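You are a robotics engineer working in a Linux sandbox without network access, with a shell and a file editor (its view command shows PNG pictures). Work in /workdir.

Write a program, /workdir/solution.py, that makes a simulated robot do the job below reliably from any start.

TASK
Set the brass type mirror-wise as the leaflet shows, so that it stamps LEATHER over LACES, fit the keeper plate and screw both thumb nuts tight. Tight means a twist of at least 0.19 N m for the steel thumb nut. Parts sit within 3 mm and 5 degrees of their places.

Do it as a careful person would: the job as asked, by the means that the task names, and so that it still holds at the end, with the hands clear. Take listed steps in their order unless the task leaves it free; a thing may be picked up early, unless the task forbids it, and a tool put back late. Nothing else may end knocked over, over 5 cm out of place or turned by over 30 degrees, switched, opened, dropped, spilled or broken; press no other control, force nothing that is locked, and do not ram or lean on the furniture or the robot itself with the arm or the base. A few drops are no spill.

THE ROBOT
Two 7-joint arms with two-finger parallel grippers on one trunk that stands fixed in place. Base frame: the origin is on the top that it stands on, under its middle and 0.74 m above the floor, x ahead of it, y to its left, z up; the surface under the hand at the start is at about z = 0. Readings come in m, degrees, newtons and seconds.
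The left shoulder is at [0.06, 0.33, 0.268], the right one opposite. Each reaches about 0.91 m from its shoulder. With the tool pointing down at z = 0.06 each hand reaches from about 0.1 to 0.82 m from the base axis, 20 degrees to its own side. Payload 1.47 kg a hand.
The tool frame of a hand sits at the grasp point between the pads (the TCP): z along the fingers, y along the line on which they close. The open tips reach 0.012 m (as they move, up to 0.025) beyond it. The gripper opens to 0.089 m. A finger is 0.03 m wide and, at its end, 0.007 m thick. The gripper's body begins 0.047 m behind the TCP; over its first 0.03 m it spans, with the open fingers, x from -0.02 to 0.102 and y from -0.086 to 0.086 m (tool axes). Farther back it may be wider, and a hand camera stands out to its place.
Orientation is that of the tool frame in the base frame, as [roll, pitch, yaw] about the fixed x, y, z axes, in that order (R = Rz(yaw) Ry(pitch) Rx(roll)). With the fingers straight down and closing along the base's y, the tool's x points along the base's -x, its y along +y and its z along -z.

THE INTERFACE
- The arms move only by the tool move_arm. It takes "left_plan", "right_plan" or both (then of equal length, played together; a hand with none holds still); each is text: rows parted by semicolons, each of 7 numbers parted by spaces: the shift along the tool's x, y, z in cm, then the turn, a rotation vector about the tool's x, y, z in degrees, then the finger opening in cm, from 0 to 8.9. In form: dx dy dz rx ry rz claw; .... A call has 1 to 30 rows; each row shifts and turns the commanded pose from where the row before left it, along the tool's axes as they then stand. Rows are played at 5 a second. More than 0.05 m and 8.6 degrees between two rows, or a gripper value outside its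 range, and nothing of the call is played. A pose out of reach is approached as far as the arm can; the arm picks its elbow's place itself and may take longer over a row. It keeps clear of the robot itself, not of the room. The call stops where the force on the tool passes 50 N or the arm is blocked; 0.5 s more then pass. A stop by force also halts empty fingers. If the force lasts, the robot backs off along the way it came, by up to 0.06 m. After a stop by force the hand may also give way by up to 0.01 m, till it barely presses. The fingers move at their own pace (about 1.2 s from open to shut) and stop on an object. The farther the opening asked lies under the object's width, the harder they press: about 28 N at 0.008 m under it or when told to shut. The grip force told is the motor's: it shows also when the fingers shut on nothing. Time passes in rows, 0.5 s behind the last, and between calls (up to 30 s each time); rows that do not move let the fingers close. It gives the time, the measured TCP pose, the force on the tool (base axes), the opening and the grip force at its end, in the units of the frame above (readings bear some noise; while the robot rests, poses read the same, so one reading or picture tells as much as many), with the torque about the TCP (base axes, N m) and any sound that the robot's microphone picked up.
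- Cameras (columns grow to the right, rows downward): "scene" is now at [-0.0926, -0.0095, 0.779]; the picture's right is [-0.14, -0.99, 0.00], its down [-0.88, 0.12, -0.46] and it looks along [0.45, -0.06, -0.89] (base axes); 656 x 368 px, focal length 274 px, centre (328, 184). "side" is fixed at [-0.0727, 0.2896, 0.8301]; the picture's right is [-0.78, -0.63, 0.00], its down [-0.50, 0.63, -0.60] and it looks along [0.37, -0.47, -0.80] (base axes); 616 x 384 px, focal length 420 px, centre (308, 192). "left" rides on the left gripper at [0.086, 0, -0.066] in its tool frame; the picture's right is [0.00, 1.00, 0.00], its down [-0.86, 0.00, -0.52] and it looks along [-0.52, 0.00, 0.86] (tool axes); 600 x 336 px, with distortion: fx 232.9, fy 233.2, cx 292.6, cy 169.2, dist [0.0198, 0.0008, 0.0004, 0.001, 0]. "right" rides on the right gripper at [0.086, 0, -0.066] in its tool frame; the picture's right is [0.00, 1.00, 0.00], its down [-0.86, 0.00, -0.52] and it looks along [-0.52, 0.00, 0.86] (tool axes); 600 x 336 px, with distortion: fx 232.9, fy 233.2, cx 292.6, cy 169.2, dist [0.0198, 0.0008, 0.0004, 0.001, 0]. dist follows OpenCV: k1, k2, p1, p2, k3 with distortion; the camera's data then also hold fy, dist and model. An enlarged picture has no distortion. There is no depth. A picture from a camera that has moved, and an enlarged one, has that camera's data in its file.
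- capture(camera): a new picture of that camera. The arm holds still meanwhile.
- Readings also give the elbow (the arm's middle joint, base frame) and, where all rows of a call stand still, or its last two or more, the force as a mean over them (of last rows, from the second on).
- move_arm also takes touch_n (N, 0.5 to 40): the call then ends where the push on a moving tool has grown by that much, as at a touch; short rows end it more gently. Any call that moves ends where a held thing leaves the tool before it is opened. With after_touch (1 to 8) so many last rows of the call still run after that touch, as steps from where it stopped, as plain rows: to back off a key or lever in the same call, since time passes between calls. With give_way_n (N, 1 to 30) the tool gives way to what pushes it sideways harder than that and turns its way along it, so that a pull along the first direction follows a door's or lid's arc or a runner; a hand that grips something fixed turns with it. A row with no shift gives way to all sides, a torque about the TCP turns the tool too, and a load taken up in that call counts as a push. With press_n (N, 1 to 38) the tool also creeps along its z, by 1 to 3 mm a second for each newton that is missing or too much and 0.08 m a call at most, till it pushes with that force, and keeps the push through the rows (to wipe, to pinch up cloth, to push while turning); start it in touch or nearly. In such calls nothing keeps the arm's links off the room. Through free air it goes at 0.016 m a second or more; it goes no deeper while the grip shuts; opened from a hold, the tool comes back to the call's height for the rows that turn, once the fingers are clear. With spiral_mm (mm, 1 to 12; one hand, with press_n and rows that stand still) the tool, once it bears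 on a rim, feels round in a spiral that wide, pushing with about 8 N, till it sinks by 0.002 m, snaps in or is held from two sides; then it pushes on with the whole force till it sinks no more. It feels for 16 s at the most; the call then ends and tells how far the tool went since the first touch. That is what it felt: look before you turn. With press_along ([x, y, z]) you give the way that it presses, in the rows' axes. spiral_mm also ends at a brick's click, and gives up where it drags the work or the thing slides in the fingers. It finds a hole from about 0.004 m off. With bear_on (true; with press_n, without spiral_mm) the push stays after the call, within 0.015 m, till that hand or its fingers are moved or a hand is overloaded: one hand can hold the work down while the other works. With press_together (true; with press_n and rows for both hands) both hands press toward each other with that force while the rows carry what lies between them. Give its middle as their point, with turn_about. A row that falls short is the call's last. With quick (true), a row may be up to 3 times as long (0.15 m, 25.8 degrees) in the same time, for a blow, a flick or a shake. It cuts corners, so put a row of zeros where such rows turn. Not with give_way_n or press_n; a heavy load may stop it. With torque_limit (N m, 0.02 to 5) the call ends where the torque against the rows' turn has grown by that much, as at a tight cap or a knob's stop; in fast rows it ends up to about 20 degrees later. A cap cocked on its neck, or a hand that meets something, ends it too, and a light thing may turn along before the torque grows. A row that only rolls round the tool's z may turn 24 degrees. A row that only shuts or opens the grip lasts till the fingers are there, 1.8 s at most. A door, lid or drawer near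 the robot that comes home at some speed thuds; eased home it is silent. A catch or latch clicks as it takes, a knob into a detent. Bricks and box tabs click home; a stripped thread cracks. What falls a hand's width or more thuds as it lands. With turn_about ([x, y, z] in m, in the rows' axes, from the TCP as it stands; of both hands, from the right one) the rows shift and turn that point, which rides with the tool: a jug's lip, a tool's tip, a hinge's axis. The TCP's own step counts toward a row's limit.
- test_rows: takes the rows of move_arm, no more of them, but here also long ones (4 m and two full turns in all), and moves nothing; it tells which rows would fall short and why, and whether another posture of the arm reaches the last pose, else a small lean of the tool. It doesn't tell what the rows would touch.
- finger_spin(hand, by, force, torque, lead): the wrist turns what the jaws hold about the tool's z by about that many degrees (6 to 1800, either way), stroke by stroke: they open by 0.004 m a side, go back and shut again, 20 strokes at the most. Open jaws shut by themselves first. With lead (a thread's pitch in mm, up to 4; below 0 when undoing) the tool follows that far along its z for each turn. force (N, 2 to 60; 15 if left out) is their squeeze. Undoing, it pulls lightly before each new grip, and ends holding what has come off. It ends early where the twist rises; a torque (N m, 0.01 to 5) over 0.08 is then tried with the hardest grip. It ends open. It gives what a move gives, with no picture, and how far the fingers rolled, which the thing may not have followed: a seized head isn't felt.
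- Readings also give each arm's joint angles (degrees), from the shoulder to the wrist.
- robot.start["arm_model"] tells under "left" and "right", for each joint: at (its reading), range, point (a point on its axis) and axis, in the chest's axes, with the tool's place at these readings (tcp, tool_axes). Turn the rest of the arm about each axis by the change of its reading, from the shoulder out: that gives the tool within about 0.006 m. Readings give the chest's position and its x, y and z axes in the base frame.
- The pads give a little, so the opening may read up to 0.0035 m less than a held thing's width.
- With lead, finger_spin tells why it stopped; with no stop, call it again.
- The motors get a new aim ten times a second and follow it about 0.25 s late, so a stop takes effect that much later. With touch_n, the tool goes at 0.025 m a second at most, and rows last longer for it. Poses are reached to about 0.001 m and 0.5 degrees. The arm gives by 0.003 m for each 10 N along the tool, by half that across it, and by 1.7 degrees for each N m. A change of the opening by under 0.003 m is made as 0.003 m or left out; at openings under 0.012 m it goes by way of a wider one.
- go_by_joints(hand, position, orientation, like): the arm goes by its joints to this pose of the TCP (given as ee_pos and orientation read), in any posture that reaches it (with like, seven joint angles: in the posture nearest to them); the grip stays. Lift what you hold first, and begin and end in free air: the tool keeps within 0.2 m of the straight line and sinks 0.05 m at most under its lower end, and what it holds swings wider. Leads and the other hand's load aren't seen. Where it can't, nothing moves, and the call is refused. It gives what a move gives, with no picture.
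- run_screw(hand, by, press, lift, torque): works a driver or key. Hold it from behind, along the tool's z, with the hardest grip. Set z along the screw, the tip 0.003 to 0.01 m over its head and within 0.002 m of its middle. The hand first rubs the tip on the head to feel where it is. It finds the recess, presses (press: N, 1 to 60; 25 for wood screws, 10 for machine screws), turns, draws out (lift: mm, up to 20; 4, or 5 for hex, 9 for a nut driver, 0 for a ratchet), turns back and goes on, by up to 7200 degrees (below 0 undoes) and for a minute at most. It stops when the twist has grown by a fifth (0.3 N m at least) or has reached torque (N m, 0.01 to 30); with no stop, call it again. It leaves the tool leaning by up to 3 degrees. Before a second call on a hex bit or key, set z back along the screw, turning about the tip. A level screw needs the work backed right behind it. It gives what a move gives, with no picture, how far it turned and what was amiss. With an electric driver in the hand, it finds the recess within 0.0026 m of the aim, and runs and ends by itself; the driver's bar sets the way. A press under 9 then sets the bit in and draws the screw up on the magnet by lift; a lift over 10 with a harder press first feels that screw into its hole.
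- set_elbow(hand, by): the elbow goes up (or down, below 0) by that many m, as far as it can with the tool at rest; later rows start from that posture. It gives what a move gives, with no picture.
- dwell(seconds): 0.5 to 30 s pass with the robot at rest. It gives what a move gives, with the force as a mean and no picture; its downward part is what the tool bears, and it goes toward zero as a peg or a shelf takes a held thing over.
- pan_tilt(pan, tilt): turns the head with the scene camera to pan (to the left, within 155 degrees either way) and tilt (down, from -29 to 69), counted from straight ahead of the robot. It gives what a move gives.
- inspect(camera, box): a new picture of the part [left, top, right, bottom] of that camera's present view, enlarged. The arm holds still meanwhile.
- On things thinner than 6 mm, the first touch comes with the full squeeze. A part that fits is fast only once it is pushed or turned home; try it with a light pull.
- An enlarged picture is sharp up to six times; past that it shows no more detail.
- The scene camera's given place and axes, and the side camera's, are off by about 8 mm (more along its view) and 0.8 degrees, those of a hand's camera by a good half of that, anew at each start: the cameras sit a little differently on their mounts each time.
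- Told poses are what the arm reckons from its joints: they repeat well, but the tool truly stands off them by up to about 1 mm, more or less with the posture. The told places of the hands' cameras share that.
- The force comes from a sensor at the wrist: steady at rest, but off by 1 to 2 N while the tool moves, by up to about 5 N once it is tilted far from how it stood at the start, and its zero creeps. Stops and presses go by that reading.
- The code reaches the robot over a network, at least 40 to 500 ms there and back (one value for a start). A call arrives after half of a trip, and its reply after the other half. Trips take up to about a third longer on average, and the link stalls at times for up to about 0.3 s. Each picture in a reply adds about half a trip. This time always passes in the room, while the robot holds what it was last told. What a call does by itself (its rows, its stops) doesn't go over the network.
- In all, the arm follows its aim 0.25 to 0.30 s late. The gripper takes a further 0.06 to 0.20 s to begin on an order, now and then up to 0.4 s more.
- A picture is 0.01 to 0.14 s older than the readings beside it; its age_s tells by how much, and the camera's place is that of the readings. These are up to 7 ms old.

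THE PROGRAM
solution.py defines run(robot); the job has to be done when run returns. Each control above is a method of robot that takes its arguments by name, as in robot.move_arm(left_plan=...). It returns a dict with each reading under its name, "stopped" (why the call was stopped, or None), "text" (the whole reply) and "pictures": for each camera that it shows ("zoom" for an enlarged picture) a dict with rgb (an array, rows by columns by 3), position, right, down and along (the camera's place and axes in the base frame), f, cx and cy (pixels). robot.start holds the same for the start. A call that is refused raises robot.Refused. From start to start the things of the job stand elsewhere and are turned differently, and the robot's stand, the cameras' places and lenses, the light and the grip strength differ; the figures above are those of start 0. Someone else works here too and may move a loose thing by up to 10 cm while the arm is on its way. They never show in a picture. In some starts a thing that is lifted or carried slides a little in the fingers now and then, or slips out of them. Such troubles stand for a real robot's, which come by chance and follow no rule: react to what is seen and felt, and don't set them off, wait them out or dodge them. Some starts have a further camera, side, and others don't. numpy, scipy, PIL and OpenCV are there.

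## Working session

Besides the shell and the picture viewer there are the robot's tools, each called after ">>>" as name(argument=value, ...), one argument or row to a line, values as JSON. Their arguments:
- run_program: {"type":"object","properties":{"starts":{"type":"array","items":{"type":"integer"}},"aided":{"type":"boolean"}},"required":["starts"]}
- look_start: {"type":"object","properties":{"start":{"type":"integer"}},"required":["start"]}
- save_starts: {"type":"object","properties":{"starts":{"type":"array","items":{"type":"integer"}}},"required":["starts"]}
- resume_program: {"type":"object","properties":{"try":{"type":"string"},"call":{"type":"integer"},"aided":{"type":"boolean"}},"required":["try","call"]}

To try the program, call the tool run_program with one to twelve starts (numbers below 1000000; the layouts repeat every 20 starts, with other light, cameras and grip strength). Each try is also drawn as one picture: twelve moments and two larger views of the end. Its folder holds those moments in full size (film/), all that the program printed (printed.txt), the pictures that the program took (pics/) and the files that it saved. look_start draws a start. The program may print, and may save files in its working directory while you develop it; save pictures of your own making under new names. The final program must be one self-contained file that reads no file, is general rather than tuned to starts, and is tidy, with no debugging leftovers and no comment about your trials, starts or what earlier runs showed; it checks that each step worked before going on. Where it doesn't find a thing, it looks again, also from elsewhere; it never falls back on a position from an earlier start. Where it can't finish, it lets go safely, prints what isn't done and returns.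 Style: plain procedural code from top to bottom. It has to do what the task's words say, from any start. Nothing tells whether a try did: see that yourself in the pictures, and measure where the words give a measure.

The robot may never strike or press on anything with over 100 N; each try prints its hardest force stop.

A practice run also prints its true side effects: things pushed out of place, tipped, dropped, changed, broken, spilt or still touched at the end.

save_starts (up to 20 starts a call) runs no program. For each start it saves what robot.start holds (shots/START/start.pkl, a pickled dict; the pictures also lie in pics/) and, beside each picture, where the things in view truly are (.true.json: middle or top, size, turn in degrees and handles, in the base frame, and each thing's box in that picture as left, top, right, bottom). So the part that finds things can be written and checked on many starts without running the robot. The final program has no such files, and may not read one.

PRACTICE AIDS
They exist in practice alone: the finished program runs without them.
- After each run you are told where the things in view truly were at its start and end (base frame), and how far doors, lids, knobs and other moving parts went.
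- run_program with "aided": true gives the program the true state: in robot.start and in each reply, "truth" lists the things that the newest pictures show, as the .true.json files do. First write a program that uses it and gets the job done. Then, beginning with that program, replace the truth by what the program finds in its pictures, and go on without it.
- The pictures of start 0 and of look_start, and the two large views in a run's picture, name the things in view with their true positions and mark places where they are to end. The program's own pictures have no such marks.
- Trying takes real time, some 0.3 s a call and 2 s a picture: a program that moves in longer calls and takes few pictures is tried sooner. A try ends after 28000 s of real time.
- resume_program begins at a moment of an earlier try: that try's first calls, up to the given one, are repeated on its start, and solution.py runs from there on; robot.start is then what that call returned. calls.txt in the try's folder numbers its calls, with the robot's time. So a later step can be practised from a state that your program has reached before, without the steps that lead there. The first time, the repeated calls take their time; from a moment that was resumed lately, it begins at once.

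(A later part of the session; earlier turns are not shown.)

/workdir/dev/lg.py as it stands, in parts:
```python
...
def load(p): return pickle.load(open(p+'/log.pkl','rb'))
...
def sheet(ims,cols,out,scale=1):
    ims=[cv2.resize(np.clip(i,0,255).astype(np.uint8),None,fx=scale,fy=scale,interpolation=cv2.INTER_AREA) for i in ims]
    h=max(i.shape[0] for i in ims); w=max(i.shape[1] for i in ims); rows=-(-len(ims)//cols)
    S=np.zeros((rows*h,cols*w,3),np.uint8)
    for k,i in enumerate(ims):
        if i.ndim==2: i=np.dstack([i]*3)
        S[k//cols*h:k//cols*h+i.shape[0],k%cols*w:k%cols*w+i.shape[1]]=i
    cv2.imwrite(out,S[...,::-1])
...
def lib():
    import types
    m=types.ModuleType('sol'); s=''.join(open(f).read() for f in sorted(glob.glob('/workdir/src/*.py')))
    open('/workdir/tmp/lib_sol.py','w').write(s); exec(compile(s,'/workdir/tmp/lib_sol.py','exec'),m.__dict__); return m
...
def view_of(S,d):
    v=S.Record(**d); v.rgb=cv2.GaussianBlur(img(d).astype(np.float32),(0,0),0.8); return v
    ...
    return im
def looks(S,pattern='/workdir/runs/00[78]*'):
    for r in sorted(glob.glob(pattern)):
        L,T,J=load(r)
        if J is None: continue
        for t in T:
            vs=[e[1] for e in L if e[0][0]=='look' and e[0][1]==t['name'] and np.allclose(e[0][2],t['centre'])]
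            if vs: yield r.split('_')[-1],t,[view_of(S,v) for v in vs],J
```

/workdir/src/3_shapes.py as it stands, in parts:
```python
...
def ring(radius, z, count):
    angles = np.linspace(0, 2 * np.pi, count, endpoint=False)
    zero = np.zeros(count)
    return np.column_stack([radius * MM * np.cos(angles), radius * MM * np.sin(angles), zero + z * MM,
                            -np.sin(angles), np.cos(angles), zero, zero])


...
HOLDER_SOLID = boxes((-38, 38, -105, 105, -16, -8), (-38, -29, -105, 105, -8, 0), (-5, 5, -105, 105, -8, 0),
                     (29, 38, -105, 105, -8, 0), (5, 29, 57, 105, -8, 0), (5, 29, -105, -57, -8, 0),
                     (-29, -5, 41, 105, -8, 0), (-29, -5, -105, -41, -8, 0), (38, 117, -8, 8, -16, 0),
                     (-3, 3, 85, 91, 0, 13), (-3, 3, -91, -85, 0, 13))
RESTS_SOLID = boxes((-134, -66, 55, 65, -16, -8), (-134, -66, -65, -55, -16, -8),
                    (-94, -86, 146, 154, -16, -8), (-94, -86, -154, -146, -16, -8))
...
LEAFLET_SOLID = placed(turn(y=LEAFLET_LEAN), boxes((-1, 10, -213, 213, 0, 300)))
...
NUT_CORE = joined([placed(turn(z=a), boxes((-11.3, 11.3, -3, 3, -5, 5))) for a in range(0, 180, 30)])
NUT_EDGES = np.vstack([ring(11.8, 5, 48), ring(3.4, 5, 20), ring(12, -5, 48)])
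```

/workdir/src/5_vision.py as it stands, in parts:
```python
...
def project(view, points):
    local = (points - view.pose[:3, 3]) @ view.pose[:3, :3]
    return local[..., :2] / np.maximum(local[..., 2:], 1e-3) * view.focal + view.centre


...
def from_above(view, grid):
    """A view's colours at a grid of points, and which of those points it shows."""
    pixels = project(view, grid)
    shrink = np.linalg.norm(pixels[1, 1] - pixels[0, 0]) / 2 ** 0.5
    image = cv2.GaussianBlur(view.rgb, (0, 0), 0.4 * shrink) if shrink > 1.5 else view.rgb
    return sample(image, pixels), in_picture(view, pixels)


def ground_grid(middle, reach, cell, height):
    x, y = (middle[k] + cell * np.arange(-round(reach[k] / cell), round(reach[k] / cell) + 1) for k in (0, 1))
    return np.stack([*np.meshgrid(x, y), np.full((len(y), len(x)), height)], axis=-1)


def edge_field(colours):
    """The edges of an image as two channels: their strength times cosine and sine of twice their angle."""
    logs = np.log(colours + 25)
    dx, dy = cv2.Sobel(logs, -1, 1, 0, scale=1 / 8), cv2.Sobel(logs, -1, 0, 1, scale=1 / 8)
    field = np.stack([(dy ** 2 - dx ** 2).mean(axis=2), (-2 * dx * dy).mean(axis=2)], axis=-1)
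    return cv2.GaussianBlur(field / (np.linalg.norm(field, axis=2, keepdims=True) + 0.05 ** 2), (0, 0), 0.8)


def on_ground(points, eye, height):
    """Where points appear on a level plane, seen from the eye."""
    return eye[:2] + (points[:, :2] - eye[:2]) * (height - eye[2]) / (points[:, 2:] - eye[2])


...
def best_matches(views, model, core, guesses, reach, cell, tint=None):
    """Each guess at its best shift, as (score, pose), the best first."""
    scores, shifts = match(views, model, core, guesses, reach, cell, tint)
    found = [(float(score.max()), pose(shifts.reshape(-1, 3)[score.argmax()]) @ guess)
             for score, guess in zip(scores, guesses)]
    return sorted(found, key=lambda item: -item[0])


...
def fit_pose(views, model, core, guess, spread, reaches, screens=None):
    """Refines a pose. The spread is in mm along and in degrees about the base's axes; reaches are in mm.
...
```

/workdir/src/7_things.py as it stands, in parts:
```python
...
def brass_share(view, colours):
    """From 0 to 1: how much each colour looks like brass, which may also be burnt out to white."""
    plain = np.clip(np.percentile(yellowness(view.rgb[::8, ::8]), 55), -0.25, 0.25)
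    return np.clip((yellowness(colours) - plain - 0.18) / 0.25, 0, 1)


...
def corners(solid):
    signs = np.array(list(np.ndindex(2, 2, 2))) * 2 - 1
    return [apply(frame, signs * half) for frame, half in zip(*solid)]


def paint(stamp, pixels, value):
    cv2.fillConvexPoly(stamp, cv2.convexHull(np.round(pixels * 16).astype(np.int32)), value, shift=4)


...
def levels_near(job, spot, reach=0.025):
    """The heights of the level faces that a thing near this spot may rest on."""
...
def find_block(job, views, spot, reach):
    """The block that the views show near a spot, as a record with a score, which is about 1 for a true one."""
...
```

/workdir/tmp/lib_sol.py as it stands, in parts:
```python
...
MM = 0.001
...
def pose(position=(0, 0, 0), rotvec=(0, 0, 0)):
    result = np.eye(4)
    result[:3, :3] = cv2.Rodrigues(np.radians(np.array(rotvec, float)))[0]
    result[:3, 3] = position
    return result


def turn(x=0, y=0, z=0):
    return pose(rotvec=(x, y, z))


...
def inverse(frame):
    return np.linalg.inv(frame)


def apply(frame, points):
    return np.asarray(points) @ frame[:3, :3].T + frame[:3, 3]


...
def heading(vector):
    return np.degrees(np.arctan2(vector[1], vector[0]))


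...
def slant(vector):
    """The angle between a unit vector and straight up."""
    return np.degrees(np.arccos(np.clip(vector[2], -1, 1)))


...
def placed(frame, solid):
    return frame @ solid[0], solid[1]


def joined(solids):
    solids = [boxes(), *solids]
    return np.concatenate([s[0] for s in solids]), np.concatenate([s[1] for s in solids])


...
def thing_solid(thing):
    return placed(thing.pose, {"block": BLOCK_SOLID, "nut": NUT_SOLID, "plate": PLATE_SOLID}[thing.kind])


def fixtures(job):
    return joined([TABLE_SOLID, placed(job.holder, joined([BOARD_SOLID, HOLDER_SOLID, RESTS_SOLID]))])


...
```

```bash
cd /workdir && export OMP_NUM_THREADS=1 OPENBLAS_NUM_THREADS=1; (python3 dev/t_block.py "(0,1)" > tmp/o1.txt &  python3 dev/t_block.py "(2,)" > tmp/o2.txt; wait); cat tmp/o1.txt; echo; cat tmp/o2.txt
```

```text
close start56 H 100 88.0 -> None 100 88 [0.46 0.86 0.38] [0.65 0.99 1.14 0.04  nan]
81 1.0001896457907595
[[0.62 0.29 0.9  0.04 0.84]
 [0.7  0.34 0.96 0.25 0.96]
 [0.96 0.46 1.18 0.51 0.98]
 [0.99 1.03 1.39 0.68 0.99]]

close start2 S 100 86.0 -> None 100 86 [-0.01 -0.33 -0.32] [0.81 0.75 1.18 0.03  nan]
close start21 A 100 85.0 -> None 100 85 [ 0.87  0.23 -0.18] [0.84 0.76 1.22 0.07  nan]Traceback (most recent call last):
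  File "/workdir/dev/t_block.py", line 11, in <module>
    F=S.find_block(job,vs,c+[*rng.uniform(-.006,.006,2),0],0.012); f=F[0]; n+=1
  File "/workdir/tmp/lib_sol.py", line 859, in find_block
    matches += best_matches(views, block_model(None), BLOCK_CORE, guesses, (reach, reach), MM, tint)
               ~~~~~~~~~~~~^^^^^^^^^^^^^^^^^^^^^^^^^^^^^^^^^^^^^^^^^^^^^^^^^^^^^^^^^^^^^^^^^^^^^^^^^
  File "/workdir/tmp/lib_sol.py", line 554, in best_matches
    found = [(float(score.max()), pose(shifts.reshape(-1, 3)[score.argmax()]) @ guess)
                    ^^^^^^^^^
AttributeError: 'int' object has no attribute 'max'
```

```bash
cd /workdir && cat > tmp/t4.py <<'E'
import sys; sys.path.insert(0,'/workdir/dev')
from lg import *
S=lib(); MM=1e-3
ims=[]
for r,t,vs,J in looks(S):
    if 'nut' not in t['name']: continue
    print(r,t['centre'],t.get('tilt'),t['yaw'],end='; ')
    for v in vs[1:]:
        x,y=S.project(v,np.array(t['centre'])).astype(int); x=np.clip(x,100,500); y=np.clip(y,100,236)
        ims.append(255*(v.rgb[y-100:y+100,x-100:x+100]/255)**0.8)
sheet(ims,8,'/workdir/tmp/a.png',0.9)
E
python3 tmp/t4.py
```

```text
start2 [0.283, -0.201, 0.019] 0 13.0; start21 [0.452, -0.159, 0.013] 56 116.0; start43 [0.372, 0.323, 0.012] 54 -58.0; start43 [0.313, -0.153, 0.019] 0 128.0; start47 [0.266, 0.39, 0.005] 180 21.0; start47 [0.294, -0.189, 0.019] 0 -9.0; start55 [0.344, 0.136, 0.019] 0 128.0; start55 [0.218, -0.241, 0.019] 0 -117.0; start56 [0.275, 0.173, 0.019] 0 -9.0; start56 [0.34, -0.192, 0.019] 0 45.0; start58 [0.267, 0.177, 0.019] 0 7.0; start58 [0.277, -0.293, 0.019] 0 -63.0; 
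```

View /workdir/tmp/a.png

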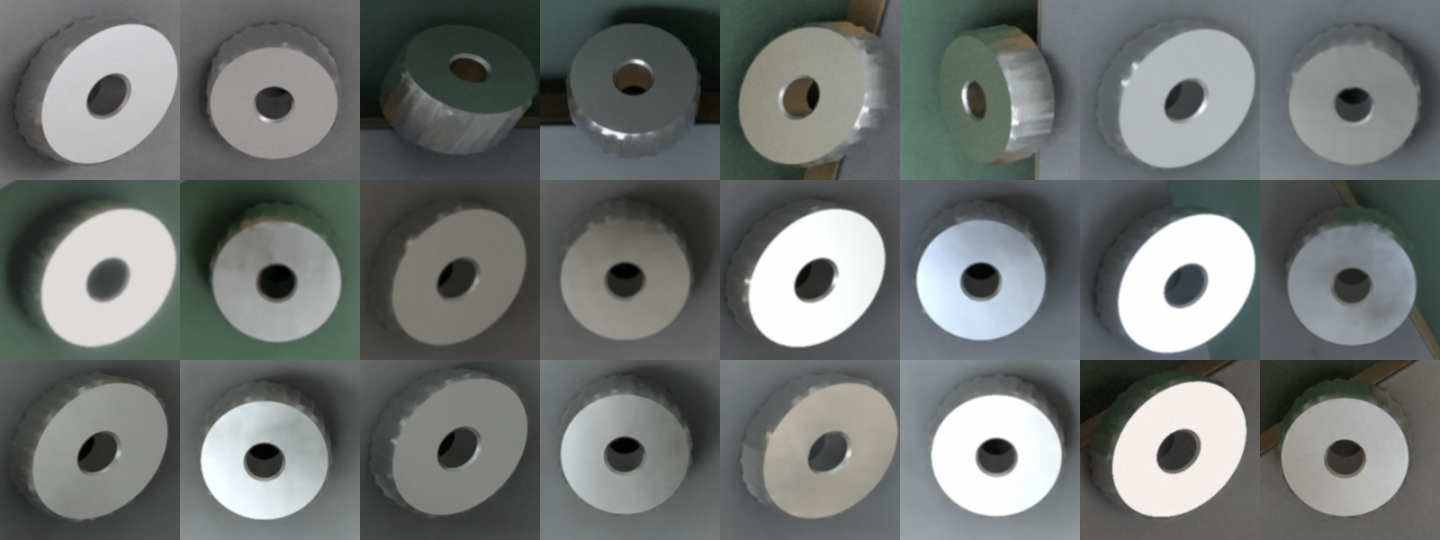

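```bash
cd /workdir && python3 - <<'E'
s=open('/workdir/src/3_shapes.py').read()
s=s.replace("NUT_EDGES = np.vstack([ring(11.8, 5, 48), ring(3.4, 5, 20), ring(12, -5, 48)])","NUT_EDGES = np.vstack([ring(radius, z, count) for radius, count in ((11.7, 48), (3.6, 24)) for z in (5, -5)])")
open('/workdir/src/3_shapes.py','w').write(s)
s=open('/workdir/src/7_things.py').read()
s+='''def nut_guesses(spot, floor, tilts, step):
    """Poses of a nut that lies flat, leans or stands on its rim."""
    return [pose((*spot[:2], floor + 12.2 * MM * np.sin(np.radians(tilt)) + 5 * MM * np.cos(np.radians(tilt))),
                 (0, 0, yaw)) @ turn(y=tilt) for tilt in tilts for yaw in range(0, 360 if tilt else 1, step)]


def find_nut(job, views, spot, reach):
    """The nut that the views show near a spot, as a record with a score, which is about 1 for a true one."""
    matches = []
    for floor in levels_near(job, spot):
        for tilts in ((0,), (18, 36), (54, 72, 90)):
            matches += best_matches(views, NUT_EDGES, NUT_CORE, nut_guesses(spot, floor, tilts, 15), (reach, reach), MM)
    found = []
    for _, guess in sorted(matches, key=lambda item: -item[0])[:5]:
        frame, support = fit_pose(views, NUT_EDGES, NUT_CORE, guess, (2, 2, 2, 6, 6, 6), (2, 2, 1.5, 1, 0.8),
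                                  fixtures(job))
        found.append(Record(kind="nut", pose=frame, letter=None, score=support))
    return sorted(found, key=lambda thing: -thing.score)


'''
open('/workdir/src/7_things.py','w').write(s)
E
cat > dev/t_nut.py <<'E'
import sys; sys.path.insert(0,'/workdir/dev')
from lg import *
import time
S=lib(); MM=1e-3; rng=np.random.default_rng(0)
np.set_printoptions(precision=2,suppress=True,linewidth=160)
fp=[];fb=[]
for k,(r,t,vs,J) in enumerate(looks(S)):
    job=S.Record(holder=J['holder'],things=[]); c=np.array(t['centre'])
    if 'nut' in t['name']:
        t0=time.time(); F=S.find_nut(job,vs,c+[*rng.uniform(-.006,.006,2),0],0.012); f=F[0]; t0=time.time()-t0
        b=S.find_block(job,vs,c,0.012)[0]
        print(r,t['tilt'],round(S.slant(f.pose[:3,2]),1),round(S.heading(f.pose[:3,2])),(f.pose[:3,3]-c)*1000,np.array([g.score for g in F]),round(t0,1),'as block',round(b.support,2),round(b.cover,2))
    elif k%3==0: fp.append(S.find_nut(job,vs,c,0.012)[0].score)
print(np.sort(fp))
E
python3 dev/t_nut.py
```

```text
start2 0 0.7 84 [0.49 0.33 0.15] [0.93 0.92 0.92 0.92 0.91] 0.7 as block 0.24 -0.49
start21 56 56.3 0 [ 0.15 -0.71  0.13] [0.9  0.9  0.9  0.62 0.53] 1.3 as block 0.33 -0.48
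start43 54 54.0 87 [-0.97 -0.76  0.15] [0.81 0.58 0.57 0.57 0.54] 1.3 as block 0.38 -0.38
start43 0 0.2 119 [-0.35 -0.85  0.4 ] [0.9  0.89 0.89 0.88 0.88] 0.7 as block 0.26 -0.29
start47 180 1.3 -121 [-0.65  1.27 -0.08] [0.9  0.9  0.9  0.89 0.89] 0.7 as block 0.23 -0.43
start47 0 1.3 5 [-0.42  0.98 -0.01] [0.86 0.85 0.85 0.85 0.84] 1.0 as block 0.25 -0.49
start55 0 0.3 -160 [-0.11  1.6   0.25] [0.93 0.9  0.88 0.87 0.58] 0.7 as block 0.26 -0.18
start55 0 0.5 -8 [0.07 1.1  0.31] [0.89 0.64 0.57 0.56 0.56] 1.3 as block 0.25 -0.26
start56 0 0.3 45 [0.22 1.2  0.84] [0.92 0.92 0.9  0.89 0.76] 0.7 as block 0.29 -0.29
start56 0 1.8 -3 [ 0.83  1.09 -0.15] [0.91 0.9  0.87 0.86 0.85] 0.7 as block 0.29 -0.4
start58 0 1.8 -4 [ 0.62 -1.05 -0.04] [0.9  0.89 0.89 0.89 0.88] 0.7 as block 0.25 -0.18
start58 0 0.1 -79 [ 0.66 -0.98  0.24] [0.89 0.89 0.83 0.75 0.71] 1.6 as block 0.42 -0.32
[0.37 0.4  0.41 0.41 0.43 0.44 0.44 0.44 0.45 0.46 0.46 0.46 0.46 0.47 0.48 0.48 0.49 0.5  0.51 0.52 0.53 0.53 0.53 0.55 0.55 0.57 0.66 0.67]
```

```bash
cd /workdir && cat >> src/7_things.py <<'E'
def find_spots(job, view):
    """Places in a wide view that stand out and that no known thing explains, as (weight, place)."""
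    cell = 1.5 * MM
    grid = apply(job.holder, ground_grid((0, 0), (0.28, 0.48), cell, -12 * MM))
    colours, shown = from_above(view, grid)
    eye = view.pose[:3, 3]
    known = np.zeros(shown.shape, np.uint8)
    solids = [placed(job.holder, joined([HOLDER_SOLID, RESTS_SOLID])), placed(job.leaflet, LEAFLET_SOLID), view.screens]
    for points in corners(joined(solids + [thing_solid(thing) for thing in job.things])):
        if points[:, 2].max() < eye[2] - 0.02:
            flat = on_ground(apply(inverse(job.holder), points), apply(inverse(job.holder), eye), -12 * MM)
            paint(known, (flat - apply(inverse(job.holder), grid[0, 0])[:2]) / cell, 1)
    free = cv2.dilate(known | ~shown, np.ones((5, 5), np.uint8)) == 0
    field = edge_field(colours) * free[..., None]
    brass = cv2.erode(brass_share(view, colours), np.ones((3, 3), np.uint8)) * free

    def around(image, radius):
        return cv2.GaussianBlur(image.astype(np.float32), (0, 0), radius / cell)

    knobbly = around(np.linalg.norm(field, axis=2), 8 * MM) - np.linalg.norm(around(field, 8 * MM), axis=2)
    weight = (knobbly + 0.3 * around(brass, 7 * MM)) * np.clip(2 - 8 * around(brass, 35 * MM), 0, 1)
    peaks = (weight >= cv2.dilate(weight, np.ones((15, 15), np.uint8))) & (weight > 0.03)
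    return sorted(zip(weight[peaks], grid[peaks]), key=lambda spot: -spot[0])


E
cat > dev/t_spots.py <<'E'
import sys; sys.path.insert(0,'/workdir/dev')
from lg import *
S=lib(); MM=1e-3
np.set_printoptions(precision=2,suppress=True,linewidth=200)
ims=[]
for r in sorted(glob.glob('/workdir/runs/00[78]*')):
    L,T,J=load(r)
    if J is None: continue
    p=[t for t in T if 'plate' in t['name']][0]
    job=S.Record(holder=J['holder'],leaflet=J['leaflet'],things=[S.Record(kind='plate',pose=S.pose(p['centre'],(0,0,p['yaw']+90)))])
    sp=[]
    for e in L:
        if e[0]=='tile':
            v=view_of(S,e[1]); s=S.find_spots(job,v); sp+=s; im=np.clip(v.rgb,0,255).astype(np.uint8).copy()
            for w,q in s:
                x,y=S.project(v,q).astype(int); cv2.circle(im,(x,y),3,(255,0,0),-1); cv2.putText(im,'%d'%(w*100),(x+8,y),0,0.4,(255,255,0))
            ims.append(im)
    C=[t for t in T if 'block' in t['name'] or 'nut' in t['name']]
    d=np.array([[np.linalg.norm((q-t['centre'])[:2]) for t in C] for w,q in sp]); W=np.array([w for w,q in sp])
    best=[max([(W[i],d[i,j]) for i in range(len(W)) if d[i,j]<.02],default=(0,0)) for j in range(len(C))]
    print(r[-7:],'w',np.array(best)[:,0],'maxd',round(np.array(best)[:,1].max()*1000),'false',np.sort(W[d.min(1)>.02])[::-1][:8])
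sheet(ims[2:8],2,'/workdir/tmp/a.png')
E
python3 dev/t_spots.py
```

```text
_start2 w [0.63 0.62 0.55 0.49 0.52 0.59 0.58 0.58 0.46 0.58 0.65 0.66 0.51 0.48] maxd 15 false [0.27 0.24 0.21 0.21 0.19 0.18 0.12 0.1 ]
start21 w [0.55 0.66 0.49 0.53 0.62 0.71 0.69 0.57 0.67 0.54 0.62 0.61 0.47 0.44] maxd 16 false [0.41 0.29 0.24 0.23 0.23 0.2  0.15 0.13]
start43 w [0.65 0.69 0.53 0.62 0.7  0.66 0.61 0.6  0.54 0.61 0.54 0.59 0.39 0.5 ] maxd 16 false [0.3  0.28 0.27 0.27 0.24 0.24 0.23 0.09]
start47 w [0.68 0.58 0.58 0.6  0.74 0.61 0.63 0.59 0.52 0.63 0.62 0.76 0.21 0.37] maxd 17 false [0.29 0.28 0.25 0.23 0.22 0.21 0.14 0.12]
start55 w [0.63 0.65 0.51 0.4  0.7  0.56 0.59 0.62 0.53 0.61 0.49 0.61 0.47 0.46] maxd 11 false [0.25 0.24 0.24 0.23 0.2  0.19 0.13 0.12]
start56 w [0.68 0.66 0.5  0.6  0.53 0.52 0.56 0.56 0.64 0.62 0.51 0.59 0.49 0.39] maxd 17 false [0.28 0.26 0.25 0.24 0.24 0.24 0.2  0.11]
start58 w [0.54 0.53 0.55 0.66 0.57 0.64 0.65 0.57 0.56 0.71 0.51 0.6  0.49 0.5 ] maxd 10 false [0.29 0.28 0.28 0.26 0.25 0.24 0.23 0.09]
```

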